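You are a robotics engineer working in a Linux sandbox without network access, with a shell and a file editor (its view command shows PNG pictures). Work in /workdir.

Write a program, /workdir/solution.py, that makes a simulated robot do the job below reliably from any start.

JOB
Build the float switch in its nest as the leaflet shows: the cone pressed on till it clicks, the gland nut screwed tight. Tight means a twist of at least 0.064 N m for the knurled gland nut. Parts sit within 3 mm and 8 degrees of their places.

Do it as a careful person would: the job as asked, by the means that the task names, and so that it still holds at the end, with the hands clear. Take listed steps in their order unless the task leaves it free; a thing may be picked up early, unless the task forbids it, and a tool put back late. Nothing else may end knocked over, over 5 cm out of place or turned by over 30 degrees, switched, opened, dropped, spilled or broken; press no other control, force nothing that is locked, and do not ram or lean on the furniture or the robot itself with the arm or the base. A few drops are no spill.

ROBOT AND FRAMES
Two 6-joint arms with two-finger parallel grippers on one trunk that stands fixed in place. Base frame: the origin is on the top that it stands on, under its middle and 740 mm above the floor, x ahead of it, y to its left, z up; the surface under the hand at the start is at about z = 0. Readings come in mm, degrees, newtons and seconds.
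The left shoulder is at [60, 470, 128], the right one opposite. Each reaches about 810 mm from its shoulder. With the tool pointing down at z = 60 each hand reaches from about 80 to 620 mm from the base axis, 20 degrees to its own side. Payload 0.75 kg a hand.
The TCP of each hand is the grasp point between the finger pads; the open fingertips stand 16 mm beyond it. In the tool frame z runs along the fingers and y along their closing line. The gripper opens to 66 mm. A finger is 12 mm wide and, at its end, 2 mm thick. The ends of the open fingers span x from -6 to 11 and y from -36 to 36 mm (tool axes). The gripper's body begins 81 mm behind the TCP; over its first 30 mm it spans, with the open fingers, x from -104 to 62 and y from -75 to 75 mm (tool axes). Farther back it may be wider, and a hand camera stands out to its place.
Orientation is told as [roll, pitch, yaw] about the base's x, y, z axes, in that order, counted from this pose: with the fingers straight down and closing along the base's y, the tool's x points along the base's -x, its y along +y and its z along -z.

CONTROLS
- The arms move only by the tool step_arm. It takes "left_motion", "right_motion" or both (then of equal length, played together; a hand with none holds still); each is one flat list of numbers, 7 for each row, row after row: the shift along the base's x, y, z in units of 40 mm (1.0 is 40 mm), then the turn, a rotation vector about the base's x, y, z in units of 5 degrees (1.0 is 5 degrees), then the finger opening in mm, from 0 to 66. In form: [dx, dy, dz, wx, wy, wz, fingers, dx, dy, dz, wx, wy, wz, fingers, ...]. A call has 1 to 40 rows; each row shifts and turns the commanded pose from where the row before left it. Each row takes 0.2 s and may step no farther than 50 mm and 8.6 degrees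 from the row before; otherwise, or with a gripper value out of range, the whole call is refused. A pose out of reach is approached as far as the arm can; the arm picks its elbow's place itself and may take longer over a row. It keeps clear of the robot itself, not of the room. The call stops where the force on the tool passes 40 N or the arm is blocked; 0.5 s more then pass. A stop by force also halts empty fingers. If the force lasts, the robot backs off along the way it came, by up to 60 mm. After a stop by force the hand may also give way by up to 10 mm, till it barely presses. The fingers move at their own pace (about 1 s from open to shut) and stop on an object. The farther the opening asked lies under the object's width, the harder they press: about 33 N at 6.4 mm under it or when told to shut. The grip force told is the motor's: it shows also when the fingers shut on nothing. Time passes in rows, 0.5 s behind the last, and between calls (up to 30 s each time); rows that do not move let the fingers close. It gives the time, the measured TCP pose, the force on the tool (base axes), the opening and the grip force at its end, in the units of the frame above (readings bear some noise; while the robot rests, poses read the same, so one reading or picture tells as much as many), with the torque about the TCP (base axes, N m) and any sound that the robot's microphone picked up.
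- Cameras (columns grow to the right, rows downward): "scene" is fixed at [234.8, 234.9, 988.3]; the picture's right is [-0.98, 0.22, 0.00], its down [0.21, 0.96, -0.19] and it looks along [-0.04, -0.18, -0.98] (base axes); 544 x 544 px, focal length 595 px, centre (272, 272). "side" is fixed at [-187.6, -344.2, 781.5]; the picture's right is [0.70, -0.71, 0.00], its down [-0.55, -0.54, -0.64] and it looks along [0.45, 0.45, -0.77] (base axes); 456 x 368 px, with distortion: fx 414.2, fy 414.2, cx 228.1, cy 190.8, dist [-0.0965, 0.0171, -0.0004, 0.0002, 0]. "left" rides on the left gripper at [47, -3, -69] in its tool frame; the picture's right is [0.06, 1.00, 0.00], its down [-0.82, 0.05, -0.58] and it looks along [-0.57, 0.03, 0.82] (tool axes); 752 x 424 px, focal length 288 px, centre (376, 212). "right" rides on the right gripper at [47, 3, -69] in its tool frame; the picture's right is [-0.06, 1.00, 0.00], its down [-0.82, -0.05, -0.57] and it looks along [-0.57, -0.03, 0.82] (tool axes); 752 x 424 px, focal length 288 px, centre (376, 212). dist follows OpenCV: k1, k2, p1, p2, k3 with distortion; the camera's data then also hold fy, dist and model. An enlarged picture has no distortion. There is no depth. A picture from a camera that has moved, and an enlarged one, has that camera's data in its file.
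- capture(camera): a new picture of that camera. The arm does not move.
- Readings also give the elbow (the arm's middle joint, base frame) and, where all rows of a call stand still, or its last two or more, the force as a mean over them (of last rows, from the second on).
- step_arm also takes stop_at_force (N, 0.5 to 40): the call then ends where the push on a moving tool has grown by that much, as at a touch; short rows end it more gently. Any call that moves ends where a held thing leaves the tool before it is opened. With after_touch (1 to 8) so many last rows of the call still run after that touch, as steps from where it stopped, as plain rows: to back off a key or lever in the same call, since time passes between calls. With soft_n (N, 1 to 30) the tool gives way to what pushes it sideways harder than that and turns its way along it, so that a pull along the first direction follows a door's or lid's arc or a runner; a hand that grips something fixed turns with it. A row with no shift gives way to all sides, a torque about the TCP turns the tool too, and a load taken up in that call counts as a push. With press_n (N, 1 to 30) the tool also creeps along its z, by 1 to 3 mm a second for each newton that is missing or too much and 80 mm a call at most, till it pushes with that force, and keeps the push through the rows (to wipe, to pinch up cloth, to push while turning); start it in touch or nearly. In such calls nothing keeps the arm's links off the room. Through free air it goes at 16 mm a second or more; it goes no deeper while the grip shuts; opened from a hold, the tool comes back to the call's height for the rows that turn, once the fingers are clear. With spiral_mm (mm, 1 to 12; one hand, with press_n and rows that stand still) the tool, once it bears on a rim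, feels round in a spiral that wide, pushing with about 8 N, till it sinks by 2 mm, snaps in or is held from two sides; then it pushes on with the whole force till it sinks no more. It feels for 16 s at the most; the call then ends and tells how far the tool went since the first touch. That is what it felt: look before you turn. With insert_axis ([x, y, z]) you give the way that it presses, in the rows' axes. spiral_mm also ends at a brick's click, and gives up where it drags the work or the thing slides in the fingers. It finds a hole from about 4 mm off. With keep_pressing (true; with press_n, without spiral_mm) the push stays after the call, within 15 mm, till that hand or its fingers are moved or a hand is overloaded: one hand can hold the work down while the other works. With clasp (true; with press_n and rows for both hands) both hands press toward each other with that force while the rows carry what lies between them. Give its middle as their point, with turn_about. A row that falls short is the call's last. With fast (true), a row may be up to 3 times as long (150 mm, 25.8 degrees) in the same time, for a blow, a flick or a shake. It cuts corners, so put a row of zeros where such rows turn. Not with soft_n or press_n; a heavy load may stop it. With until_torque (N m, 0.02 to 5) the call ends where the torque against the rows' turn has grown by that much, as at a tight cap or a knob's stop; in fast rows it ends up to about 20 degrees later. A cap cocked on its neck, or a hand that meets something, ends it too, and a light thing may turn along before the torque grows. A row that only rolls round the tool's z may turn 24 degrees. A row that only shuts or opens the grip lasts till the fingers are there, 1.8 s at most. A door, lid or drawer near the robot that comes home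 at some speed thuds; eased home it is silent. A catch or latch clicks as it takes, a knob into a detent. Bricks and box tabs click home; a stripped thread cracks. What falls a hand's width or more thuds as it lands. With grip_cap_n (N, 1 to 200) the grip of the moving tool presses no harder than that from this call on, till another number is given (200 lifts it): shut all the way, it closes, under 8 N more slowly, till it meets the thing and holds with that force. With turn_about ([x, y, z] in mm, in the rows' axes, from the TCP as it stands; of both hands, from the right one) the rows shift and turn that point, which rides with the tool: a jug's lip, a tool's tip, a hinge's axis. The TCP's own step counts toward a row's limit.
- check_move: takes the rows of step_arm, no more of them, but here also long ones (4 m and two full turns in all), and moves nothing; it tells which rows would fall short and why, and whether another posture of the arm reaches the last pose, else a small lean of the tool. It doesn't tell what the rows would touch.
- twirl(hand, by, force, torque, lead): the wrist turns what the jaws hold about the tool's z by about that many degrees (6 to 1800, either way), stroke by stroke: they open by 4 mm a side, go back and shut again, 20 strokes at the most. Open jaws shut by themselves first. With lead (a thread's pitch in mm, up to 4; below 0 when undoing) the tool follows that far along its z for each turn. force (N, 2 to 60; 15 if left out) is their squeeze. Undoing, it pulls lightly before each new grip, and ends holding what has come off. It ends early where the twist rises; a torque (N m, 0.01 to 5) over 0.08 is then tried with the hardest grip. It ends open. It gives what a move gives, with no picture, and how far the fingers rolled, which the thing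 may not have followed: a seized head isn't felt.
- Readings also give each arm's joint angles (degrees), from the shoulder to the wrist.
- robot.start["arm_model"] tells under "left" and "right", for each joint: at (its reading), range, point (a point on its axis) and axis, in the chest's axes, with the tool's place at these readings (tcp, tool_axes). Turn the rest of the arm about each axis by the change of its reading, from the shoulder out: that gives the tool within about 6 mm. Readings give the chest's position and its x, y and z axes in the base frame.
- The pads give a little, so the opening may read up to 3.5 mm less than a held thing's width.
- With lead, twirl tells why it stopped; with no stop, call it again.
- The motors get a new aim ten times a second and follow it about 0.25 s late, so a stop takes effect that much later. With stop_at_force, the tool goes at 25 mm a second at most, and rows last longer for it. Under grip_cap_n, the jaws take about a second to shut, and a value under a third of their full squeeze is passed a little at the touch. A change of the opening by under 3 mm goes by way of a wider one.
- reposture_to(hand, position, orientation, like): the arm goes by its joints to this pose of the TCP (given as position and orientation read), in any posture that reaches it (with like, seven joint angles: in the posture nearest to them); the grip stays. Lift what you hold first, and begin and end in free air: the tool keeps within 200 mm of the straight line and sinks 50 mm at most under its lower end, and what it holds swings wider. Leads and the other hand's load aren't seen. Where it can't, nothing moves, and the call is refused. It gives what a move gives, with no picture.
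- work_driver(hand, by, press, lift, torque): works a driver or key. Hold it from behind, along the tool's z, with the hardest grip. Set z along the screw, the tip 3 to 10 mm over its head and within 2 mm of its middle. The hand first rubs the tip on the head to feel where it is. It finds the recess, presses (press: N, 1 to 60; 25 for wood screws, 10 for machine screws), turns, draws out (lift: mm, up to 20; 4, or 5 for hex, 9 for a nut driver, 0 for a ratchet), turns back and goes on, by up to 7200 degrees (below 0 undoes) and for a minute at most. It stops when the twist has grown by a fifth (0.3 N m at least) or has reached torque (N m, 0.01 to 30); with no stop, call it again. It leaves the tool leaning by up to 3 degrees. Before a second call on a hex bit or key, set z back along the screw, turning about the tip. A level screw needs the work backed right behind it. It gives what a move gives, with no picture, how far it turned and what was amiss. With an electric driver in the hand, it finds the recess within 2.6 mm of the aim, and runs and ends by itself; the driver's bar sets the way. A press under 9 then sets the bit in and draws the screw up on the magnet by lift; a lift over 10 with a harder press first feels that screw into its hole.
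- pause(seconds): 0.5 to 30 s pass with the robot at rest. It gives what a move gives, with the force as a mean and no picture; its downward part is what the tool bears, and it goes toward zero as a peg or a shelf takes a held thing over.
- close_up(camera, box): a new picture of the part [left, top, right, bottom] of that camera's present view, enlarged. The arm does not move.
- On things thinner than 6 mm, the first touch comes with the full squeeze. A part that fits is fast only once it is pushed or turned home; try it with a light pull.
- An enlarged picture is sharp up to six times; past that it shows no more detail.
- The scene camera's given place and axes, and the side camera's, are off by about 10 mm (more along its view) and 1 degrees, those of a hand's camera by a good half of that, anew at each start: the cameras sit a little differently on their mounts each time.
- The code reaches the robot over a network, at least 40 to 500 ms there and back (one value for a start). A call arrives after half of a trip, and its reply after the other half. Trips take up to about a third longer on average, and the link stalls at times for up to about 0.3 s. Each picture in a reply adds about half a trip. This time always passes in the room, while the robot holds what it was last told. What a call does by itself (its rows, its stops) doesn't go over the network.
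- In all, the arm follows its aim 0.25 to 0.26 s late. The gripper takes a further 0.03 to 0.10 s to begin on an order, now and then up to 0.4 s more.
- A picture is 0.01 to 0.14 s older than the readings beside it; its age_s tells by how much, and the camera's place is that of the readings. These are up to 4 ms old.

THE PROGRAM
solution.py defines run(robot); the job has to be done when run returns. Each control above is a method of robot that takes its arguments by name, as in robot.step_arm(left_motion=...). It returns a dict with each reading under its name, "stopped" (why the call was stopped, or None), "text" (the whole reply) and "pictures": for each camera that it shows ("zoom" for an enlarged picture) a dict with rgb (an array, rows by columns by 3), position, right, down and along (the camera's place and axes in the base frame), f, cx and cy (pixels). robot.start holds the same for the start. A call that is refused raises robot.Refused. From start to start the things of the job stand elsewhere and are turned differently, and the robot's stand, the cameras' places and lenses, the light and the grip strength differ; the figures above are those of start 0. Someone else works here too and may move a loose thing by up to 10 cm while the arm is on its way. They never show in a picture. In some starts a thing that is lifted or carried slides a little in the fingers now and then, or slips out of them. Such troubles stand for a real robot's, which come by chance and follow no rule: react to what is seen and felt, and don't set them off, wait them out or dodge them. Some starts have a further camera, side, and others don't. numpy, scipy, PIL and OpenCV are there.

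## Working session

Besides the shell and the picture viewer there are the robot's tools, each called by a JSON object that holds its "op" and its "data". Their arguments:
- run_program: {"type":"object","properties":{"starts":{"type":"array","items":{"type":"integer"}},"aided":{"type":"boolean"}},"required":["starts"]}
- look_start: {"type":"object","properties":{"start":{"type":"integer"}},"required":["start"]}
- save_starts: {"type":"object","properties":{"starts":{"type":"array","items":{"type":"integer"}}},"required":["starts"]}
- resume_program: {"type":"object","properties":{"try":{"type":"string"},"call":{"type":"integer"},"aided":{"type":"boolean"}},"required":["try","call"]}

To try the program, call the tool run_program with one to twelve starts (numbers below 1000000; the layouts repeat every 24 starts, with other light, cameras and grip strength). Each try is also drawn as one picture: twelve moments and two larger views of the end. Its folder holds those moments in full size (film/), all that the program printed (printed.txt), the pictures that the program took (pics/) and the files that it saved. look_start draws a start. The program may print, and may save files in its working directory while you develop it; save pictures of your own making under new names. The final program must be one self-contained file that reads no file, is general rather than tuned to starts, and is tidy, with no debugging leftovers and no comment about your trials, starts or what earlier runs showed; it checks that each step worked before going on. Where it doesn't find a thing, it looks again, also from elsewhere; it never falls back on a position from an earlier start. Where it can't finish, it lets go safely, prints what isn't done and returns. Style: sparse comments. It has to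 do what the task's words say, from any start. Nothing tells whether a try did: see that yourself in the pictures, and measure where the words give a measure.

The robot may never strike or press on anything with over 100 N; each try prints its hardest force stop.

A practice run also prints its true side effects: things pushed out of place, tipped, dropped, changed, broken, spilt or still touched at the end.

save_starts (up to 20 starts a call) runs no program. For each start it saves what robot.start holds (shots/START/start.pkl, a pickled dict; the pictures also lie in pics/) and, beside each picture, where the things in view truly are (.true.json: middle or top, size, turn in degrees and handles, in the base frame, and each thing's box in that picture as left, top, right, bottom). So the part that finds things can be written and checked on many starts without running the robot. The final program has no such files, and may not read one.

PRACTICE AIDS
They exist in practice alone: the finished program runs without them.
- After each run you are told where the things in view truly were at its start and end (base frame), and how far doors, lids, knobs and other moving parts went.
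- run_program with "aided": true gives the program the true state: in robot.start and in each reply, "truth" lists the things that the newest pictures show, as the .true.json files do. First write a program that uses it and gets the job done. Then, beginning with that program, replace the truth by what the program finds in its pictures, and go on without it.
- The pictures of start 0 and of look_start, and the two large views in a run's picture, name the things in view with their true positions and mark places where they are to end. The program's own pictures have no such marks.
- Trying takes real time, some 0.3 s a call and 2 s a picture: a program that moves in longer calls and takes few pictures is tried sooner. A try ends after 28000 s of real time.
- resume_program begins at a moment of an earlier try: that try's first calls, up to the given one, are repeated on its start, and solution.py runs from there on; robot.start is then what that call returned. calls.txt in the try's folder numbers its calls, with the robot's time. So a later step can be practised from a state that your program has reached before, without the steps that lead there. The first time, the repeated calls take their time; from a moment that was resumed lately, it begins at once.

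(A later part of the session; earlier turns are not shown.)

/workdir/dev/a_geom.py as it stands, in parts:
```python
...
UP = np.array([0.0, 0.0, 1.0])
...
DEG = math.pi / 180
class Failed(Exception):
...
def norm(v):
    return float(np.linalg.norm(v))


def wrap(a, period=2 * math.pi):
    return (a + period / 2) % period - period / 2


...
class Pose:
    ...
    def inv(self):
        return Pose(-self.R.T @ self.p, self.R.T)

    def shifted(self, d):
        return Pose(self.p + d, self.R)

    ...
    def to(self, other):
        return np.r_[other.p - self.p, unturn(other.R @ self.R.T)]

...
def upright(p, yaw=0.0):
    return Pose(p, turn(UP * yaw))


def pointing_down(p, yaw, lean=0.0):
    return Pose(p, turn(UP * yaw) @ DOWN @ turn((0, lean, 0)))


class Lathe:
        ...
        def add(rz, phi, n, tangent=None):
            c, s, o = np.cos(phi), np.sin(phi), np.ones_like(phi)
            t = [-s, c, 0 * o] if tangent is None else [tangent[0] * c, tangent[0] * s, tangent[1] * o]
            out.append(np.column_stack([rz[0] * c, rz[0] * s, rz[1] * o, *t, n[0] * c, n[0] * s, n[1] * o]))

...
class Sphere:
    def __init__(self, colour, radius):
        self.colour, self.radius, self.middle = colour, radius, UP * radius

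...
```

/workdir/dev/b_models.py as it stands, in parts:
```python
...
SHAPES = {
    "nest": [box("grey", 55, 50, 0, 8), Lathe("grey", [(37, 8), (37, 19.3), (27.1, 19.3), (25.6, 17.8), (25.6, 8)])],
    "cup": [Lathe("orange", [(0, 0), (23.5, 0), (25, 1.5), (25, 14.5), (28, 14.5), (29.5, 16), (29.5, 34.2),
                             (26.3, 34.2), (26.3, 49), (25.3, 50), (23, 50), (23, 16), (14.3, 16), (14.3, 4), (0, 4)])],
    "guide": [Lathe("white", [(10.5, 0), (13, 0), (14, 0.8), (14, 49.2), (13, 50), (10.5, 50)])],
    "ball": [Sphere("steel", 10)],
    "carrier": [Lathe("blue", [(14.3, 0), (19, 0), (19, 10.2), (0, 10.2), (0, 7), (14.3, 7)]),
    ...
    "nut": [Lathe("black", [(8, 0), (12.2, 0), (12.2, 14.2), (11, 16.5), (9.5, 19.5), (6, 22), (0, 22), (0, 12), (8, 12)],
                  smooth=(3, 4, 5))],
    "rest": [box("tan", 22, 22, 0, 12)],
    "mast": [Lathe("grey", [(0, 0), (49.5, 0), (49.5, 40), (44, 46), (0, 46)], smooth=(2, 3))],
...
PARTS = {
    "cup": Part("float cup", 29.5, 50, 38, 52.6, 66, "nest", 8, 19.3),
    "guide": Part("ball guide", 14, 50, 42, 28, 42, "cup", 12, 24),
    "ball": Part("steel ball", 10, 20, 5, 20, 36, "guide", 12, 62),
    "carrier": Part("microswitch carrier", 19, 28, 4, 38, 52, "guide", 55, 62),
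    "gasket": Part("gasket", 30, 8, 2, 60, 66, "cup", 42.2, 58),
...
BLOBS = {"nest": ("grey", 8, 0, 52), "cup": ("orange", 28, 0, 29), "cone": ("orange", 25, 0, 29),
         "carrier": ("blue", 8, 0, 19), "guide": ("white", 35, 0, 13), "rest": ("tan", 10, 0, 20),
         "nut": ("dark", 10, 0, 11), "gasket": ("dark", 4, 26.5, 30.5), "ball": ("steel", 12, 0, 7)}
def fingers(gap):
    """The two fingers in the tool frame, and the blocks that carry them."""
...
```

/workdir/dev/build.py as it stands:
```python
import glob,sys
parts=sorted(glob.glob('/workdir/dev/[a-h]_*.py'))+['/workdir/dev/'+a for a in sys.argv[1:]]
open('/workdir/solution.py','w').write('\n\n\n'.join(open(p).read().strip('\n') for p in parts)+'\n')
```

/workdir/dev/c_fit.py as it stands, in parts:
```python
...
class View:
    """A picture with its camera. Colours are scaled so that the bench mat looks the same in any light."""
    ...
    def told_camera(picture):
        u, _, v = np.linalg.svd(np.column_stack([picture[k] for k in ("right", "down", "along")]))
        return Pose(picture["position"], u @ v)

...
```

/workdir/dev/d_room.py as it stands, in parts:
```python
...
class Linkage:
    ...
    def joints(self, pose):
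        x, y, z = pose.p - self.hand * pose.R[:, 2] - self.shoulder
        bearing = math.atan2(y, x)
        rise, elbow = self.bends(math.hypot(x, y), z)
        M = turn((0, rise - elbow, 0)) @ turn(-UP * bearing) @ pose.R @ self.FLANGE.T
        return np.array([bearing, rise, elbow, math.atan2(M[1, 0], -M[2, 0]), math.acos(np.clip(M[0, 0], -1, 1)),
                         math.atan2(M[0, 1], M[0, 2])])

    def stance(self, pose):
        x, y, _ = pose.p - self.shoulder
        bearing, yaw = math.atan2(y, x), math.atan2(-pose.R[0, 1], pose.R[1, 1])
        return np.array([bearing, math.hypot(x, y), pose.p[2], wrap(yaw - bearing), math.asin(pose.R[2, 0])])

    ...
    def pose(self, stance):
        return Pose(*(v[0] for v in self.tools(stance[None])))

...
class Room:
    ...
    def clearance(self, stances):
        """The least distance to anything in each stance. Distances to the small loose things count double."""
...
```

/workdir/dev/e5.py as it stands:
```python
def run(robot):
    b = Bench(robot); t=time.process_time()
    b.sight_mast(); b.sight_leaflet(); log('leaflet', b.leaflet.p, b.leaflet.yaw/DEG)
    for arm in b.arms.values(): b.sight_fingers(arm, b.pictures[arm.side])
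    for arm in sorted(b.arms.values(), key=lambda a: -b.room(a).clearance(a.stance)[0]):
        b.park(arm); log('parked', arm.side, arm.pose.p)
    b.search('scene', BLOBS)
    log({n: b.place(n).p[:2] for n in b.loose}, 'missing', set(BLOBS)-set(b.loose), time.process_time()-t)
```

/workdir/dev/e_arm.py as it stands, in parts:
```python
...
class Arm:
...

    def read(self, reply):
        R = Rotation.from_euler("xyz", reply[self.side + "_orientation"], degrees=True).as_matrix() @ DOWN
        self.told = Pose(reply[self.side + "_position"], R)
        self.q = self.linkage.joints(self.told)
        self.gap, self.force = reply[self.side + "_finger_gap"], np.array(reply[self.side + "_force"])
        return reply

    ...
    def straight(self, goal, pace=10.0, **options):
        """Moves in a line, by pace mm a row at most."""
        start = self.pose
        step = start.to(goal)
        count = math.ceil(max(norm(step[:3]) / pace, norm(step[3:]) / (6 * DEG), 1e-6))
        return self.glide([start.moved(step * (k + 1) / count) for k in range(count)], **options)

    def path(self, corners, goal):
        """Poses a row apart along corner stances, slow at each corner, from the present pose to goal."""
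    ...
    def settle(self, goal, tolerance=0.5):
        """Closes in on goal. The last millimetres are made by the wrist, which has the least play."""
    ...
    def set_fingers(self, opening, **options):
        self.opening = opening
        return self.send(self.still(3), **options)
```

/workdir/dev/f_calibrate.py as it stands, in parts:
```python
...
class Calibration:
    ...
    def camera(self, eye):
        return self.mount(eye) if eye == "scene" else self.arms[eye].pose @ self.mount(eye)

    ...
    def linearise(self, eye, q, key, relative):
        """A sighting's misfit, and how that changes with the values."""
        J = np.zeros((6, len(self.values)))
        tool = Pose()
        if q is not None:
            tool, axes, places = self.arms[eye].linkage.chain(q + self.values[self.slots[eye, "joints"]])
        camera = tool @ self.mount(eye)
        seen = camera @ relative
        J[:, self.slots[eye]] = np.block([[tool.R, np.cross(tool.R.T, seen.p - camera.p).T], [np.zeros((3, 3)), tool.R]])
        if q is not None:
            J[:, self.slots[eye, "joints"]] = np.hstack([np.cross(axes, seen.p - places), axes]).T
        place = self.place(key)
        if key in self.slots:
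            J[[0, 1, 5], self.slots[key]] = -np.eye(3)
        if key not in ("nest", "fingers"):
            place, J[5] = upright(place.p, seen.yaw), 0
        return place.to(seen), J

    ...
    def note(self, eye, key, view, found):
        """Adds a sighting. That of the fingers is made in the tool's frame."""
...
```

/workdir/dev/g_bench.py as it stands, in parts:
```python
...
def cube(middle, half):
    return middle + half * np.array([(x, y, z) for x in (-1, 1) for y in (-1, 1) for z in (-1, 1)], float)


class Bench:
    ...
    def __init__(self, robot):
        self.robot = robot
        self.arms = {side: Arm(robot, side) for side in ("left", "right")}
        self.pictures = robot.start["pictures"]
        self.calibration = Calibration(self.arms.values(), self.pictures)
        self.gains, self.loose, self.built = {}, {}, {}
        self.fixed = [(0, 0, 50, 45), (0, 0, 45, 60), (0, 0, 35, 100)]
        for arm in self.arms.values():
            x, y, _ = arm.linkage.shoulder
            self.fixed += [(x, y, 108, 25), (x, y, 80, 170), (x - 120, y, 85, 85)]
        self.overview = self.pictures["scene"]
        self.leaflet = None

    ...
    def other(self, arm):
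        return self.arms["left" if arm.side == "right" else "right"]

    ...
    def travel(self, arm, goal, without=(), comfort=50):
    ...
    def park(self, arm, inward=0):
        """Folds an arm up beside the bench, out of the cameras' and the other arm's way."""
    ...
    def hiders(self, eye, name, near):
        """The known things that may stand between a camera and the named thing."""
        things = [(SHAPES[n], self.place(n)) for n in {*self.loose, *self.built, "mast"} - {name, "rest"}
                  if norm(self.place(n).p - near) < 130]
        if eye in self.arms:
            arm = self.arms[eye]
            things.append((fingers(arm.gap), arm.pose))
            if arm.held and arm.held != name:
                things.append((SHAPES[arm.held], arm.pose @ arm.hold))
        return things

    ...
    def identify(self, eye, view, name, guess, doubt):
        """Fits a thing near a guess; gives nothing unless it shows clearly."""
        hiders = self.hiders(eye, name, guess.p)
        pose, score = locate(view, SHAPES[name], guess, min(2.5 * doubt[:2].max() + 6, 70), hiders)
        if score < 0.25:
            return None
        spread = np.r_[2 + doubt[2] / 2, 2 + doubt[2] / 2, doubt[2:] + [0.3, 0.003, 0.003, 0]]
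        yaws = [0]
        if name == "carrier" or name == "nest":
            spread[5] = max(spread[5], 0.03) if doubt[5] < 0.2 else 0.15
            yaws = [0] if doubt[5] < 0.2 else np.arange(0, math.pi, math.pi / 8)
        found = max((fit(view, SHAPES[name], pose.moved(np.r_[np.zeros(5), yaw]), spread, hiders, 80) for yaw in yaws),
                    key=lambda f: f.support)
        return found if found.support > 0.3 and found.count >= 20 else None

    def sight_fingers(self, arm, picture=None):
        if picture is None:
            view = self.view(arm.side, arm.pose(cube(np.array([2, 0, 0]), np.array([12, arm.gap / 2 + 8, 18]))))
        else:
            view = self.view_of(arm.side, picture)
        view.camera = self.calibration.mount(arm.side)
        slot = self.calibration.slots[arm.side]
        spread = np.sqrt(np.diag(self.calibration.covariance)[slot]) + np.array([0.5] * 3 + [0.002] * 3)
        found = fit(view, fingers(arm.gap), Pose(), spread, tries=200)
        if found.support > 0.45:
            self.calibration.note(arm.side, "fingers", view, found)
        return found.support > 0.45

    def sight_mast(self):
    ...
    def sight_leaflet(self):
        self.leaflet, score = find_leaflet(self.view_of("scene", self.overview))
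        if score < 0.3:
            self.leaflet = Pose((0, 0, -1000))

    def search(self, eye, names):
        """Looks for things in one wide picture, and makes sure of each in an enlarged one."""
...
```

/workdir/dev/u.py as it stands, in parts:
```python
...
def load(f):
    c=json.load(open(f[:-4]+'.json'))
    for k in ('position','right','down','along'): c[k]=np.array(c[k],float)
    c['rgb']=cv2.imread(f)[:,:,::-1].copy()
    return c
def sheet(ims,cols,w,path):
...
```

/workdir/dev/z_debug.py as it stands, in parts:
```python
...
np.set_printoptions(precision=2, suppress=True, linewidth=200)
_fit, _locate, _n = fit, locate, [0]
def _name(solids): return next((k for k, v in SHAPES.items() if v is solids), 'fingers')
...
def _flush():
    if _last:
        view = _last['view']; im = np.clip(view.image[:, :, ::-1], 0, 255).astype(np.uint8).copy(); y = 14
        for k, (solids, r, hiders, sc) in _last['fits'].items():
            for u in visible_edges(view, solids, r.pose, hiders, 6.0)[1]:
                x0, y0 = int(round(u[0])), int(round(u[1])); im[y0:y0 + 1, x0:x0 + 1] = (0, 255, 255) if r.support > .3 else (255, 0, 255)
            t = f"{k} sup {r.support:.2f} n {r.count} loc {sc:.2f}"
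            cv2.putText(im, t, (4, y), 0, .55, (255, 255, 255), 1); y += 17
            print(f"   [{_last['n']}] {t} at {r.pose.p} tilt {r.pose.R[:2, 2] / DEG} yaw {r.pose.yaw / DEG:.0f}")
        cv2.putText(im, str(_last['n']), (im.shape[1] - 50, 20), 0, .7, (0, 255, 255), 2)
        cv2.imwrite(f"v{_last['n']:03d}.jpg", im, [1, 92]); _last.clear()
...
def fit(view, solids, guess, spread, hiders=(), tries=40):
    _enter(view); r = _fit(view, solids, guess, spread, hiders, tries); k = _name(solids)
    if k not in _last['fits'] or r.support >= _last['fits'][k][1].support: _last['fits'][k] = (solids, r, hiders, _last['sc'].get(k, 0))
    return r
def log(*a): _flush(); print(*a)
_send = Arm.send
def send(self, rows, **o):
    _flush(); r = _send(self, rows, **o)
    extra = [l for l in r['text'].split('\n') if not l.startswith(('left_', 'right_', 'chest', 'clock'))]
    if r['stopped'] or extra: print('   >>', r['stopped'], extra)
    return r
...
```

{"op": "run_program", "data": {"starts": [0,4,11,18,20,5]}}

```text
start 0: the program crashed; ended at 0 s after 1 calls; force stops 0; side effects: none; picture: runs/012_start0/film.png
truly, at the start (base frame, mm): float cup middle [230.0, -70.0, 25.0], turned -125.0 degrees; ball guide middle [137.0, 66.0, 25.0], turned 42.0 degrees; steel ball middle [304.0, -17.0, 10.0], turned 100.0 degrees; microswitch carrier middle [237.0, -256.0, 13.0], turned -131.0 degrees; float gasket middle [90.0, 181.0, 4.0], turned -6.0 degrees; float cone middle [-107.0, 162.0, 30.0], turned 99.0 degrees; knurled gland nut middle [98.0, -134.0, 11.0], turned -139.0 degrees; ball rest middle [332.0, -191.0, 6.0], turned 135.0 degrees; leaflet middle [-70.0, -174.0, 133.0], turned 134.0 degrees
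truly, at the end (base frame, mm): float cup middle [230.0, -70.0, 25.0], turned -125.0 degrees; ball guide middle [137.0, 66.0, 25.0], turned 42.0 degrees; steel ball middle [304.0, -17.0, 10.0], turned 100.0 degrees; microswitch carrier middle [237.0, -256.0, 13.0], turned -131.0 degrees; float gasket middle [90.0, 181.0, 4.0], turned -6.0 degrees; float cone middle [-107.0, 162.0, 30.0], turned 99.0 degrees; knurled gland nut middle [98.0, -134.0, 11.0], turned -139.0 degrees; ball rest middle [332.0, -191.0, 6.0], turned 135.0 degrees; leaflet middle [-70.0, -174.0, 133.0], turned 134.0 degrees
Traceback (most recent call last):
  File "solution.py", line 1107, in run
    b.sight_mast(); b.sight_leaflet(); log('leaflet', b.leaflet.p, b.leaflet.yaw/DEG)
    ~~~~~~~~~~~~^^
  File "solution.py", line 1032, in sight_mast
    view = self.view("scene", cube(UP * 20, 70 + 1.5 * doubt[0]))
  File "solution.py", line 967, in view
    arm.read(reply)
    ~~~~~~~~^^^^^^^
  File "solution.py", line 694, in read
    R = Rotation.from_euler("xyz", reply[self.side + "_orientation"], degrees=True).as_matrix() @ DOWN
                                   ~~~~~^^^^^^^^^^^^^^^^^^^^^^^^^^^^
KeyError: 'left_orientation'

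start 4: the program crashed; ended at 1 s after 1 calls; force stops 0; side effects: none; picture: runs/012_start4/film.png
truly, at the start (base frame, mm): float cup middle [147.0, -329.0, 25.0], turned -4.0 degrees; ball guide middle [-40.0, 188.0, 25.0], turned 178.0 degrees; steel ball middle [89.0, 22.0, 18.0], turned 57.0 degrees; microswitch carrier middle [60.0, -242.0, 13.0], turned 101.0 degrees; float gasket middle [256.0, 31.0, 4.0], turned -117.0 degrees; float cone middle [226.0, -90.0, 30.0], turned 5.0 degrees; knurled gland nut middle [137.0, 278.0, 11.0], turned -170.0 degrees; ball rest middle [150.0, -220.0, 6.0], turned 90.0 degrees
truly, at the end (base frame, mm): float cup middle [147.0, -329.0, 25.0], turned -4.0 degrees; ball guide middle [-40.0, 188.0, 25.0], turned 178.0 degrees; steel ball middle [89.0, 22.0, 18.0], turned 57.0 degrees; microswitch carrier middle [60.0, -242.0, 13.0], turned 101.0 degrees; float gasket middle [256.0, 31.0, 4.0], turned -117.0 degrees; float cone middle [226.0, -90.0, 30.0], turned 5.0 degrees; knurled gland nut middle [137.0, 278.0, 11.0], turned -170.0 degrees; ball rest middle [150.0, -220.0, 6.0], turned 90.0 degrees
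Traceback (most recent call last):
  File "solution.py", line 1107, in run
    b.sight_mast(); b.sight_leaflet(); log('leaflet', b.leaflet.p, b.leaflet.yaw/DEG)
    ~~~~~~~~~~~~^^
  File "solution.py", line 1032, in sight_mast
    view = self.view("scene", cube(UP * 20, 70 + 1.5 * doubt[0]))
  File "solution.py", line 967, in view
    arm.read(reply)
    ~~~~~~~~^^^^^^^
  File "solution.py", line 694, in read
    R = Rotation.from_euler("xyz", reply[self.side + "_orientation"], degrees=True).as_matrix() @ DOWN
                                   ~~~~~^^^^^^^^^^^^^^^^^^^^^^^^^^^^
KeyError: 'left_orientation'

start 11: the program crashed; ended at 0 s after 1 calls; force stops 0; side effects: none; picture: runs/012_start11/film.png
truly, at the start (base frame, mm): float cup middle [348.0, 21.0, 25.0], turned 24.0 degrees; ball guide middle [169.0, -9.0, 25.0], turned -45.0 degrees; steel ball middle [88.0, -29.0, 10.0], turned -59.0 degrees; microswitch carrier middle [2.0, -116.0, 13.0], turned 162.0 degrees; float gasket middle [496.0, 106.0, 4.0], turned 88.0 degrees; float cone middle [355.0, 176.0, 30.0], turned 42.0 degrees; knurled gland nut middle [509.0, 265.0, 11.0], turned 173.0 degrees; leaflet middle [191.0, 276.0, 133.0], turned 39.0 degrees; ball rest middle [92.0, -120.0, 6.0], turned 45.0 degrees
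truly, at the end (base frame, mm): float cup middle [348.0, 21.0, 25.0], turned 24.0 degrees; ball guide middle [169.0, -9.0, 25.0], turned -45.0 degrees; steel ball middle [88.0, -29.0, 10.0], turned -59.0 degrees; microswitch carrier middle [2.0, -116.0, 13.0], turned 162.0 degrees; float gasket middle [496.0, 106.0, 4.0], turned 88.0 degrees; float cone middle [355.0, 176.0, 30.0], turned 42.0 degrees; knurled gland nut middle [509.0, 265.0, 11.0], turned 173.0 degrees; leaflet middle [191.0, 276.0, 133.0], turned 39.0 degrees; ball rest middle [92.0, -120.0, 6.0], turned 45.0 degrees
Traceback (most recent call last):
  File "solution.py", line 1107, in run
    b.sight_mast(); b.sight_leaflet(); log('leaflet', b.leaflet.p, b.leaflet.yaw/DEG)
    ~~~~~~~~~~~~^^
  File "solution.py", line 1032, in sight_mast
    view = self.view("scene", cube(UP * 20, 70 + 1.5 * doubt[0]))
  File "solution.py", line 967, in view
    arm.read(reply)
    ~~~~~~~~^^^^^^^
  File "solution.py", line 694, in read
    R = Rotation.from_euler("xyz", reply[self.side + "_orientation"], degrees=True).as_matrix() @ DOWN
                                   ~~~~~^^^^^^^^^^^^^^^^^^^^^^^^^^^^
KeyError: 'left_orientation'

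start 18: the program crashed; ended at 1 s after 1 calls; force stops 0; side effects: none; picture: runs/012_start18/film.png
truly, at the start (base frame, mm): float cup middle [244.0, -20.0, 25.0], turned -177.0 degrees; ball guide middle [96.0, -155.0, 25.0], turned -39.0 degrees; steel ball middle [334.0, -233.0, 10.0], turned -161.0 degrees; microswitch carrier middle [175.0, -114.0, 13.0], turned -137.0 degrees; float gasket middle [92.0, 92.0, 4.0], turned 58.0 degrees; float cone middle [66.0, 285.0, 30.0], turned -119.0 degrees; knurled gland nut middle [235.0, 177.0, 11.0], turned -27.0 degrees
truly, at the end (base frame, mm): float cup middle [244.0, -20.0, 25.0], turned -177.0 degrees; ball guide middle [96.0, -155.0, 25.0], turned -39.0 degrees; steel ball middle [334.0, -233.0, 10.0], turned -161.0 degrees; microswitch carrier middle [175.0, -114.0, 13.0], turned -137.0 degrees; float gasket middle [92.0, 92.0, 4.0], turned 58.0 degrees; float cone middle [66.0, 285.0, 30.0], turned -119.0 degrees; knurled gland nut middle [235.0, 177.0, 11.0], turned -27.0 degrees
Traceback (most recent call last):
  File "solution.py", line 1107, in run
    b.sight_mast(); b.sight_leaflet(); log('leaflet', b.leaflet.p, b.leaflet.yaw/DEG)
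    ~~~~~~~~~~~~^^
  File "solution.py", line 1032, in sight_mast
    view = self.view("scene", cube(UP * 20, 70 + 1.5 * doubt[0]))
  File "solution.py", line 967, in view
    arm.read(reply)
    ~~~~~~~~^^^^^^^
  File "solution.py", line 694, in read
    R = Rotation.from_euler("xyz", reply[self.side + "_orientation"], degrees=True).as_matrix() @ DOWN
                                   ~~~~~^^^^^^^^^^^^^^^^^^^^^^^^^^^^
KeyError: 'left_orientation'

start 20: the program crashed; ended at 0 s after 1 calls; force stops 0; side effects: none; picture: runs/012_start20/film.png
truly, at the start (base frame, mm): float cup middle [400.0, 392.0, 25.0], turned -139.0 degrees; ball guide middle [208.0, 226.0, 25.0], turned -116.0 degrees; steel ball middle [384.0, 135.0, 10.0], turned 48.0 degrees; microswitch carrier middle [380.0, 200.0, 13.0], turned 28.0 degrees; float gasket middle [58.0, 108.0, 4.0], turned -97.0 degrees; float cone middle [-107.0, -45.0, 30.0], turned 77.0 degrees; knurled gland nut middle [126.0, 34.0, 11.0], turned -170.0 degrees; leaflet middle [293.0, -134.0, 133.0], turned -143.0 degrees; ball rest middle [332.0, 332.0, 6.0], turned -135.0 degrees
truly, at the end (base frame, mm): float cup middle [400.0, 392.0, 25.0], turned -139.0 degrees; ball guide middle [208.0, 226.0, 25.0], turned -116.0 degrees; steel ball middle [384.0, 135.0, 10.0], turned 48.0 degrees; microswitch carrier middle [380.0, 200.0, 13.0], turned 28.0 degrees; float gasket middle [58.0, 108.0, 4.0], turned -97.0 degrees; float cone middle [-107.0, -45.0, 30.0], turned 77.0 degrees; knurled gland nut middle [126.0, 34.0, 11.0], turned -170.0 degrees; leaflet middle [293.0, -134.0, 133.0], turned -143.0 degrees; ball rest middle [332.0, 332.0, 6.0], turned -135.0 degrees
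Traceback (most recent call last):
  File "solution.py", line 1107, in run
    b.sight_mast(); b.sight_leaflet(); log('leaflet', b.leaflet.p, b.leaflet.yaw/DEG)
    ~~~~~~~~~~~~^^
  File "solution.py", line 1032, in sight_mast
    view = self.view("scene", cube(UP * 20, 70 + 1.5 * doubt[0]))
  File "solution.py", line 967, in view
    arm.read(reply)
    ~~~~~~~~^^^^^^^
  File "solution.py", line 694, in read
    R = Rotation.from_euler("xyz", reply[self.side + "_orientation"], degrees=True).as_matrix() @ DOWN
                                   ~~~~~^^^^^^^^^^^^^^^^^^^^^^^^^^^^
KeyError: 'left_orientation'

start 5: the program crashed; ended at 0 s after 1 calls; force stops 0; side effects: none; picture: runs/012_start5/film.png
truly, at the start (base frame, mm): float cup middle [201.0, -73.0, 25.0], turned -37.0 degrees; ball guide middle [-119.0, -83.0, 25.0], turned 15.0 degrees; steel ball middle [47.0, -72.0, 10.0], turned 108.0 degrees; microswitch carrier middle [-28.0, -125.0, 13.0], turned -73.0 degrees; float gasket middle [359.0, 223.0, 4.0], turned 76.0 degrees; float cone middle [333.0, 82.0, 30.0], turned 162.0 degrees; knurled gland nut middle [227.0, 241.0, 11.0], turned 103.0 degrees; ball rest middle [21.0, -191.0, 6.0], turned 45.0 degrees; leaflet middle [-68.0, 210.0, 133.0], turned 41.0 degrees
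truly, at the end (base frame, mm): float cup middle [201.0, -73.0, 25.0], turned -37.0 degrees; ball guide middle [-119.0, -83.0, 25.0], turned 15.0 degrees; steel ball middle [47.0, -72.0, 10.0], turned 108.0 degrees; microswitch carrier middle [-28.0, -125.0, 13.0], turned -73.0 degrees; float gasket middle [359.0, 223.0, 4.0], turned 76.0 degrees; float cone middle [333.0, 82.0, 30.0], turned 162.0 degrees; knurled gland nut middle [227.0, 241.0, 11.0], turned 103.0 degrees; ball rest middle [21.0, -191.0, 6.0], turned 45.0 degrees; leaflet middle [-68.0, 210.0, 133.0], turned 41.0 degrees
Traceback (most recent call last):
  File "solution.py", line 1107, in run
    b.sight_mast(); b.sight_leaflet(); log('leaflet', b.leaflet.p, b.leaflet.yaw/DEG)
    ~~~~~~~~~~~~^^
  File "solution.py", line 1032, in sight_mast
    view = self.view("scene", cube(UP * 20, 70 + 1.5 * doubt[0]))
  File "solution.py", line 967, in view
    arm.read(reply)
    ~~~~~~~~^^^^^^^
  File "solution.py", line 694, in read
    R = Rotation.from_euler("xyz", reply[self.side + "_orientation"], degrees=True).as_matrix() @ DOWN
                                   ~~~~~^^^^^^^^^^^^^^^^^^^^^^^^^^^^
KeyError: 'left_orientation'
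```

```bash
cd /workdir; python3 - <<'E'
s=open('dev/g_bench.py').read()
s=s.replace('''        for arm in self.arms.values():
            arm.read(reply)
        return self.view_of''','''        if eye in self.arms:
            self.arms[eye].read_pose(View.told_camera(picture) @ self.calibration.told[eye].inv())
        return self.view_of''')
open('dev/g_bench.py','w').write(s)
s=open('dev/e_arm.py').read()
s=s.replace('''    def read(self, reply):
''','''    def read_pose(self, told):
        self.told, self.q = told, self.linkage.joints(told)

    def read(self, reply):
''').replace('''        self.told = Pose(reply[self.side + "_position"], R)
        self.q = self.linkage.joints(self.told)
''','''        self.read_pose(Pose(reply[self.side + "_position"], R))
''')
open('dev/e_arm.py','w').write(s)
s=open('dev/z_debug.py').read()
s=s.replace("_fit, _locate","_out = open('log.txt', 'w', buffering=1)\ndef _p(*a): print(*a, file=_out)\n_fit, _locate",1).replace('            print(f"   [','            _p(f"   [').replace("_flush(); print(*a)","_flush(); _p(*a)").replace("print('   >>'","_p('   >>'")
open('dev/z_debug.py','w').write(s)
E
python3 - <<'E'
import json,glob
import numpy as np
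fs=sorted(glob.glob('/workdir/runs/009_start23/pics/*.json'))[:60]
for f in fs[4:12]:
    c=json.load(open(f)); print(f[-16:],c.get('position'),c.get('along'),c.get('f'),c.get('cx'))
E
python3 dev/build.py z_debug.py e5.py
```

```text
cs/005_left.json [280.5, 198.9, 192.9] [0.5837, 0.0296, -0.8115] 288.1 376.0
cs/006_zoom.json [280.5, 198.9, 192.8] [0.5835, 0.0297, -0.8116] 722.3 376.0
cs/008_left.json [280.3, 199.0, 192.2] [0.5829, 0.0305, -0.8119] 288.1 376.0
cs/011_left.json [280.0, 199.1, 191.5] [0.582, 0.0312, -0.8126] 288.1 376.0
cs/012_zoom.json [280.0, 199.1, 191.4] [0.5819, 0.0312, -0.8126] 722.3 376.0
cs/014_left.json [280.1, 199.0, 191.3] [0.5816, 0.0314, -0.8128] 288.1 376.0
s/018_right.json [281.2, -299.0, 191.7] [0.5653, -0.0333, -0.8243] 288.1 376.0
cs/019_zoom.json [281.2, -299.0, 191.7] [0.5654, -0.0332, -0.8242] 722.3 376.0
```

{"op": "run_program", "data": {"starts": [11]}}

```text
start 11: the program ran to its end; ended at 14 s after 16 calls; force stops 0; side effects: none; picture: runs/013_start11/film.png
truly, at the start (base frame, mm): float cup middle [348.0, 21.0, 25.0], turned 24.0 degrees; ball guide middle [169.0, -9.0, 25.0], turned -45.0 degrees; steel ball middle [88.0, -29.0, 10.0], turned -59.0 degrees; microswitch carrier middle [2.0, -116.0, 13.0], turned 162.0 degrees; float gasket middle [496.0, 106.0, 4.0], turned 88.0 degrees; float cone middle [355.0, 176.0, 30.0], turned 42.0 degrees; knurled gland nut middle [509.0, 265.0, 11.0], turned 173.0 degrees; leaflet middle [191.0, 276.0, 133.0], turned 39.0 degrees; ball rest middle [92.0, -120.0, 6.0], turned 45.0 degrees
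truly, at the end (base frame, mm): float cup middle [348.0, 21.0, 25.0], turned 24.0 degrees; ball guide middle [169.0, -9.0, 25.0], turned -45.0 degrees; steel ball middle [88.0, -29.0, 10.0], turned -59.0 degrees; microswitch carrier middle [2.0, -116.0, 13.0], turned 162.0 degrees; float gasket middle [496.0, 106.0, 4.0], turned 88.0 degrees; float cone middle [355.0, 176.0, 30.0], turned 42.0 degrees; knurled gland nut middle [509.0, 265.0, 11.0], turned 173.0 degrees; leaflet middle [191.0, 276.0, 133.0], turned 39.0 degrees
```

```bash
cd /workdir; cat runs/013_start11/log.txt; cat > dev/vs.py <<'E'
import sys,glob,cv2
sys.path.insert(0,'/workdir/dev')
from u import *
d=glob.glob(f'/workdir/runs/{sys.argv[1]}')[-1] if '*' in sys.argv[1] else '/workdir/runs/'+sys.argv[1]
sel=[]
for a in sys.argv[2].split(','):
    sel+=list(range(int(a.split('-')[0]),int(a.split('-')[-1])+1))
ims=[cv2.imread(f'{d}/v{k:03d}.jpg') for k in sel if os.path.exists(f'{d}/v{k:03d}.jpg')]
sheet(ims,int(sys.argv[3]) if len(sys.argv)>3 else 4,int(sys.argv[4]) if len(sys.argv)>4 else 376,'/workdir/pics/a.png')
E
python3 dev/vs.py 013_start11 1-15 4 330
```

```text
   [1] mast sup 0.94 n 107 loc 0.00 at [ 9.98 14.08  2.1 ] tilt [-0.33 -0.3 ] yaw -0
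leaflet [184. 274.   0.] 39.5
   [2] fingers sup 0.78 n 144 loc 0.00 at [0.61 7.94 1.29] tilt [-0.31  0.4 ] yaw -0
   [3] fingers sup 0.89 n 150 loc 0.00 at [-1.26 -0.49 -2.22] tilt [-0.3   0.29] yaw -0
   >> None ["right joints allow a turn about the tool's z of: [170.0, -170.0]"]
parked right [ 312.5 -471.1  284.7]
   >> None ["left joints allow a turn about the tool's z of: [80.0, -260.0]"]
parked left [303.2 535.6 341.6]
   [4] nest sup 0.63 n 548 loc 0.57 at [223.01  89.23  -9.55] tilt [-0.09  0.53] yaw 46
   [5] cup sup 0.25 n 535 loc 0.92 at [350.09 175.27  -0.02] tilt [ 0.13 -0.74] yaw -1
   [5] cone sup 0.84 n 263 loc 0.98 at [351.05 182.89  -0.42] tilt [-0.26 -0.94] yaw -0
   [6] cup sup 0.74 n 548 loc 0.96 at [345.64  27.07  -3.47] tilt [-0.14 -0.4 ] yaw -1
   [6] cone sup 0.49 n 273 loc 0.94 at [346.38  32.14  -5.15] tilt [-0.31 -1.94] yaw 2
   [7] carrier sup 0.72 n 181 loc 0.77 at [   2.57 -114.92   -1.02] tilt [-0.3 -0.1] yaw -18
   [8] guide sup 0.82 n 216 loc 0.69 at [167.29  -6.26  -0.65] tilt [-0.05 -0.57] yaw -0
   [9] rest sup 0.25 n 169 loc 0.60 at [  95.8  -115.59   -1.74] tilt [-0.13  0.42] yaw -44
   [10] nut sup 0.33 n 77 loc 0.68 at [505.46 270.09   0.6 ] tilt [ 0.04 -0.08] yaw -0
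   [11] gasket sup 0.59 n 290 loc 0.83 at [494.24 112.35  -3.66] tilt [0.25 0.62] yaw -0
   [12] ball sup 0.22 n 36 loc 0.61 at [ 87.22 -28.07  -1.09] tilt [ 0.02 -0.02] yaw -0
   [13] ball sup 0.19 n 36 loc 0.61 at [ 84.53 -22.64   0.5 ] tilt [-0.    0.02] yaw 0
   [14] ball sup 0.19 n 36 loc 0.61 at [ 88.33 -23.2   -0.29] tilt [0.02 0.01] yaw -0
   [15] ball sup 0.00 n 0 loc 0.05 at [-16.06 -45.42  -0.  ] tilt [0. 0.] yaw 0
{'nest': array([224.04,  88.33]), 'cone': array([352.17, 181.11]), 'cup': array([345.93,  26.19]), 'carrier': array([   2.67, -115.06]), 'guide': array([167.37,  -6.28]), 'nut': array([505.45, 271.8 ]), 'gasket': array([494.03, 112.92])} missing {'rest', 'ball'} 3.506264157
```

View /workdir/pics/a.png

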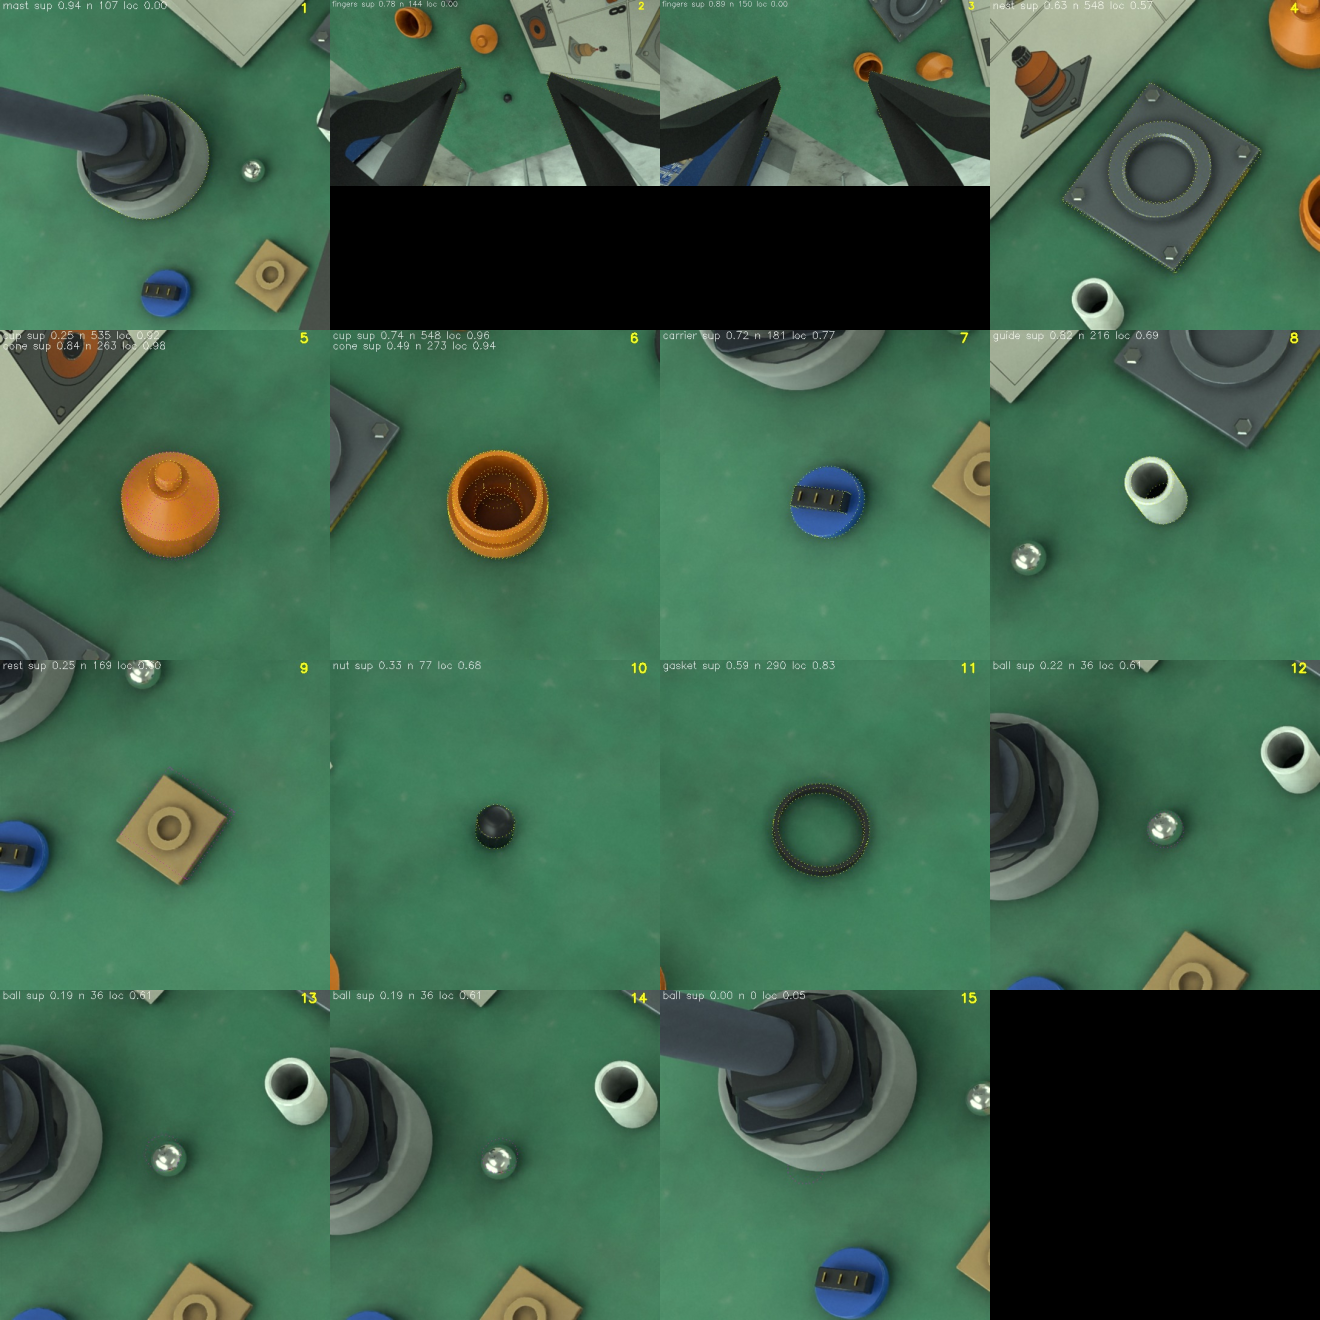

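```bash
cd /workdir
python3 - <<'E'
s=open('dev/a_geom.py').read()
s=s.replace('''    def __init__(self, colour, radius):
        self.colour, self.radius, self.middle = colour, radius, UP * radius''','''    def __init__(self, colour, radius, height):
        self.colour, self.radius, self.middle = colour, radius, UP * height''')
open('dev/a_geom.py','w').write(s)
s=open('dev/b_models.py').read()
s=s.replace('''    "ball": [Sphere("steel", 10)],''','''    "ball": [Sphere("steel", 7.4, 13.5)],  # the part of it that doesn't mirror the mat''').replace("smooth=(3, 4, 5))],\n    \"rest","smooth=(2, 3, 4, 5))],\n    \"rest").replace('14, 50, 42, 28, 42','14, 50, 40, 28, 42')
open('dev/b_models.py','w').write(s)
s=open('dev/g_bench.py').read()
s=s.replace('''        if name == "carrier" or name == "nest":''','''        if name in ("nest", "carrier", "rest"):''')
s=s.replace('''    def sight_fingers(''','''    def sight(self, eye, name, margin=10):
        """Looks at a loose thing where it is thought to be, learns from that, and gives its pose as seen."""
        guess, doubt = self.place(name), self.calibration.doubt(eye, self.loose[name])
        size = (75, 75, 12) if name == "nest" else (PARTS[name].radius,) * 2 + (PARTS[name].height / 2,)
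        view = self.view(eye, cube(guess.p + UP * size[2], np.array(size) + margin + 2 * doubt[:3]))
        found = self.identify(eye, view, name, guess, doubt + [margin / 3, margin / 3, 0, 0, 0, 0])
        if found:
            self.calibration.note(eye, self.loose[name], view, found)
            return self.calibration.camera(eye) @ view.camera.inv() @ found.pose

    def sight_fingers(''')
open('dev/g_bench.py','w').write(s)
s=open('dev/f_calibrate.py').read()
s=s.replace('''        if key not in ("nest", "fingers"):
            place, J[5] = upright(place.p, seen.yaw), 0
''','''        if key not in ("nest", "fingers"):
            place, J[5] = upright(place.p, seen.yaw), 0
''')
open('dev/f_calibrate.py','w').write(s)
E
cat > dev/h_job.py <<'E'
# ---------------------------------------------------------------- the job

YAWS = np.arange(36) * 10 * DEG
LEANS = np.array([0, 12, -12, 24, -24, 34, -34]) * DEG


def grip_pose(name, place, yaw, lean):
    tips = PARTS[name].tips + 4 * abs(math.sin(lean))
    return pointing_down(place.p + UP * tips, yaw, lean) @ Pose((0 if name == "nut" else -1.5, 0, -16))


class Job:
    def __init__(self, robot):
        self.robot, self.bench = robot, Bench(robot)
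        self.practised = set()

    # -- getting to know the bench

    def begin(self):
        bench = self.bench
        bench.sight_mast()
        bench.sight_leaflet()
        for arm in bench.arms.values():
            bench.sight_fingers(arm, bench.pictures[arm.side])
        self.survey(BLOBS, {"nest", *PARTS})

    def survey(self, names, needed):
        bench = self.bench
        for inward in bench.PARKINGS:
            for arm in sorted(bench.arms.values(), key=lambda a: -bench.room(a).clearance(a.stance)[0]):
                bench.park(arm, inward)
            bench.search("scene", names)
            if needed <= {*bench.loose}:
                return
        raise Failed(f"{', '.join(needed - {*bench.loose})} not found")

    def practise(self, arm):
        """Looks at the nest from three sides, which shows the errors of this arm's joints and camera."""
        bench, taken = self.bench, []
        bench.park(bench.other(arm))
        for attempt in range(6):
            far = (140, 105, 105, 170, 130, 200)[attempt]
            poses = [pointing_down(bench.place("nest").p + UP * 10, yaw, lean) @ Pose((-5, 0, -far))
                     for yaw in YAWS for lean in LEANS]
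            stances = np.array([arm.linkage.stance(pose) for pose in poses])
            clear = bench.room(arm).clearance(stances)
            novelty = np.min([abs(wrap(stances[:, 3] - s[3])) + 2 * abs(stances[:, 4] - s[4]) for s in taken] or [0], 0)
            merit = np.minimum(clear, 35 if taken else 60) + 12 * np.minimum(novelty, 2) - 20 * abs(stances[:, 4])
            k = np.argmax(np.where(clear > 15, merit, clear - 100))
            bench.travel(arm, poses[k], comfort=50 if taken else 70)
            if not taken:
                bench.sight_fingers(arm)
            if bench.sight(arm.side, "nest", 3):
                taken.append(stances[k])
            if len(taken) == 3:
                self.practised.add(arm.side)
                bench.sight_leaflet()
                return
        raise Failed(f"the {arm.side} hand's camera doesn't make out the nest")

    # -- choosing a grip

    def clearances(self, arm, name, poses, rises, without, load=None):
        """The least clearance of each pose on its way straight up."""
        room = self.bench.room(arm, PARTS[name].opening, load or (None, None), without, alone=True)
        stances = np.array([arm.linkage.stance(pose) for pose in poses])
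        return np.min([room.clearance(stances + [0, 0, rise, 0, 0]) for rise in rises], 0)

    def pick_clearances(self, arm, name, place, lean):
        poses = [grip_pose(name, place, yaw, lean) for yaw in YAWS]
        within = ["nest"] if place.p[2] > 4 else []
        return self.clearances(arm, name, poses, (0, 12, 25, 50), [name, *within])

    def seat(self, name):
        return self.bench.place("nest").shifted(UP * PARTS[name].seat)

    def fit_clearances(self, arm, name, lean):
        poses = [grip_pose(name, self.seat(name), yaw, lean) for yaw in YAWS]
        rise = self.hover(name) - PARTS[name].seat
        return self.clearances(arm, name, poses, (0, rise / 2, rise), [name, "nest", *self.bench.built])

    def hover(self, name):
        """A height of the part's foot that clears what is built."""
        return max([20] + [PARTS[n].seat + PARTS[n].height for n in self.bench.built]) + 14

    def choose(self, name):
        """The arm, yaw and lean that leave most room both at the part and at the nest."""
        place, options = self.bench.place(name), []
        for arm in self.bench.arms.values():
            for lean in LEANS[:1 if name in ("cone", "nut") else None]:
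                pick, fit_in = self.pick_clearances(arm, name, place, lean), self.fit_clearances(arm, name, lean)
                if name == "carrier":
                    steps = round((self.bench.place("nest").yaw - place.yaw) / (10 * DEG))
                    fit_in = np.maximum(np.roll(fit_in, -steps), np.roll(fit_in, 18 - steps))
                else:
                    fit_in = fit_in.max()
                room = np.minimum(pick, fit_in)
                merit = np.minimum(room, 30) + 0.05 * pick - 30 * abs(lean) + 2 * (arm.side in self.practised)
                k = np.argmax(merit)
                options.append((merit[k], room[k], arm.side, YAWS[k], lean))
        _, room, side, yaw, lean = max(options)
        return room, self.bench.arms[side], yaw, lean

    # -- picking

    def pick(self, arm, name, yaw, lean):
        bench, part = self.bench, PARTS[name]
        arm.opening = part.opening
        over = UP * (part.height - part.tips)
        place = bench.place(name)
        bench.travel(arm, grip_pose(name, place, yaw, lean).shifted(over + UP * 28))
        for rise, margin in ((6, 20), (0, 4)):
            place = bench.sight(arm.side, name, margin)
            if not place:
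                raise Failed(f"the {part.title} isn't where it was")
            goal = grip_pose(name, place, yaw, lean)
            if rise:
                arm.settle(goal.shifted(over + UP * rise), 0.8)
        arm.settle(goal.shifted(over + UP * 3), 0.6)
        arm.straight(goal, 5)
        arm.settle(goal, 0.7)
        arm.set_fingers(0)
        log('gripped', name, arm.gap, 'miss', arm.pose.to(goal))
        if not part.width - 5 < arm.gap < part.width + 2:
            raise Failed(f"the {part.title} isn't in the fingers")
        hold = arm.pose.inv() @ upright(place.p, place.yaw)
        arm.held, arm.hold = name, hold.shifted([0, -hold(UP * part.tips)[1], 0])
        del bench.loose[name]
        arm.straight(arm.pose.shifted(UP * 25), 8)

    # -- fitting

    def feel_hold(self, arm, view):
        """Measures how the part lies in the fingers."""
        name, part = arm.held, PARTS[arm.held]
        if name == "ball":
            return True
        tool, seen = arm.pose, view.camera
        hiders = [(solids, tool.inv() @ pose) for solids, pose in self.bench.hiders(arm.side, name, tool.p)]
        view.camera = tool.inv() @ seen
        found = fit(view, SHAPES[name], arm.hold, [2, 0.7, 2, 0.012, 0.04, 0.02], hiders, 80)
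        view.camera = seen
        log('hold', name, arm.hold.to(found.pose)/[1,1,1,DEG,DEG,DEG], found.support)
        if found.support > 0.3:
            arm.hold = found.pose
        return found.support > 0.3

    def take_aim(self, arm, target, learn):
        """Looks at the held part and at what it goes into. Gives the seat's pose as this arm sees it."""
        bench, part, eye = self.bench, PARTS[arm.held], arm.side
        foot = (arm.pose @ arm.hold).p
        around = np.vstack([cube(foot + UP * part.height / 2, np.array([part.radius + 6] * 2 + [part.height / 2])),
                            cube(target.p * [1, 1, 0] + UP * (10 if learn else part.mouth), np.array([45, 45, 8]))])
        view = bench.view(eye, around)
        onto = bench.place(part.onto)
        shift = target.p - self.seat(arm.held).p
        found = fit(view, SHAPES[part.onto], onto.shifted(shift), [2.5, 2.5, 1.0, 0.006, 0.006, 0.01],
                    bench.hiders(eye, part.onto, onto.p), 80)
        log('onto', part.onto, onto.to(found.pose)/[1,1,1,DEG,DEG,DEG], found.support)
        self.feel_hold(arm, view)
        if found.support > 0.3:
            mouth = found.pose(UP * (part.mouth - onto.p[2]))
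            return Pose(mouth + UP * (part.seat - part.mouth), target.R)
        return target

    def bring(self, arm):
        """Carries the held part over its seat and lines it up there. Gives the seat's pose."""
        bench, name, part = self.bench, arm.held, PARTS[arm.held]
        seat = self.seat(name)
        yaws = seat.yaw + np.array([0, math.pi]) if name == "carrier" else YAWS
        poses = [upright(seat.p, yaw) @ arm.hold.inv() for yaw in yaws]
        rise = self.hover(name) - part.seat
        clear = self.clearances(arm, name, poses, (0, rise / 2, rise), ["nest", *bench.built])
        rolls = np.array([arm.linkage.stance(pose)[3] for pose in poses])
        target = upright(seat.p, yaws[np.argmax(np.minimum(clear, 45) - 2 * abs(rolls - arm.stance[3]))])
        bench.travel(arm, target.shifted(UP * rise) @ arm.hold.inv())
        arm.settle(target.shifted(UP * rise) @ arm.hold.inv(), 1.5)
        target = self.take_aim(arm, target, True)
        for attempt in range(4):
            above = UP * (part.mouth - part.seat + 3)
            if attempt == 0 and name == "guide":
                arm.settle(target.shifted(UP * rise) @ arm.hold.inv(), 1.0)
            arm.settle(target.shifted(above) @ arm.hold.inv(), 0.4)
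            target = self.take_aim(arm, target, False)
            miss = (arm.pose @ arm.hold).to(target.shifted(above))
            log('miss', miss/[1,1,1,DEG,DEG,DEG])
            if norm(miss[:2]) < 0.6 and norm(miss[3:5]) < 1.5 * DEG:
                break
        return target

    def let_go(self, arm, rise):
        part = PARTS[arm.held]
        arm.set_fingers(min(part.width + 5, 66))
        arm.held = None
        arm.straight(arm.pose.shifted(UP * rise), 6)

    def fit_in(self, arm):
        bench, name, part = self.bench, arm.held, PARTS[arm.held]
        target = self.bring(arm)
        depth = {"ball": part.mouth - part.seat - 3, "nut": 7}.get(name, 0)
        goal = target.shifted(UP * depth) @ arm.hold.inv()
        r = arm.straight(goal, 2.5)
        log('in', name, arm.pose.to(goal)/[1,1,1,DEG,DEG,DEG], arm.force, arm.gap)
        if name == 'cone':
            for k in range(6):
                r = arm.straight(arm.pose.shifted(-UP*4), 1.5)
                log('press', arm.pose.to(goal)/[1,1,1,DEG,DEG,DEG], arm.force, arm.gap)
                if r['stopped'] or 'click' in r['text']: break
        if name == 'nut':
            log(arm.stance)
            for k in range(2):
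                r = arm.read(self.robot.twirl(hand=arm.side, by=1800, force=15, torque=0.08, lead=1.5))
                log(r['text'], arm.pose.to(goal)/[1,1,1,DEG,DEG,DEG])
        self.let_go(arm, part.height - part.tips + 20)
        bench.built[name] = upright(UP * part.seat)
        view = bench.view(arm.side, cube(target.p + UP * part.height / 2, part.radius + 15))
        found = fit(view, SHAPES[name], target, [2, 2, 3, 0.03, 0.03, 0.05], bench.hiders(arm.side, name, target.p), 80)
        log('placed', name, target.to(found.pose)/[1,1,1,DEG,DEG,DEG], found.support)

    def run(self):
        self.begin()
        for name in PARTS:
            room, arm, yaw, lean = self.choose(name)
            if arm.side not in self.practised:
                self.practise(arm)
                room, arm, yaw, lean = self.choose(name)
            log('==', name, room, arm.side, yaw/DEG, lean/DEG, arm.offsets/DEG)
            self.bench.park(self.bench.other(arm))
            self.pick(arm, name, yaw, lean)
            self.fit_in(arm)


def run(robot):
    Job(robot).run()
E
sed -i "s/if not l.startswith(('left_', 'right_', 'chest', 'clock'))/if not l.startswith(('left_', 'right_', 'chest', 'clock', 'left joints allow', 'right joints allow'))/" dev/z_debug.py
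python3 dev/build.py z_debug.py; python3 -c "import solution"; rm -f log.txt
```

```text
(no output)
```

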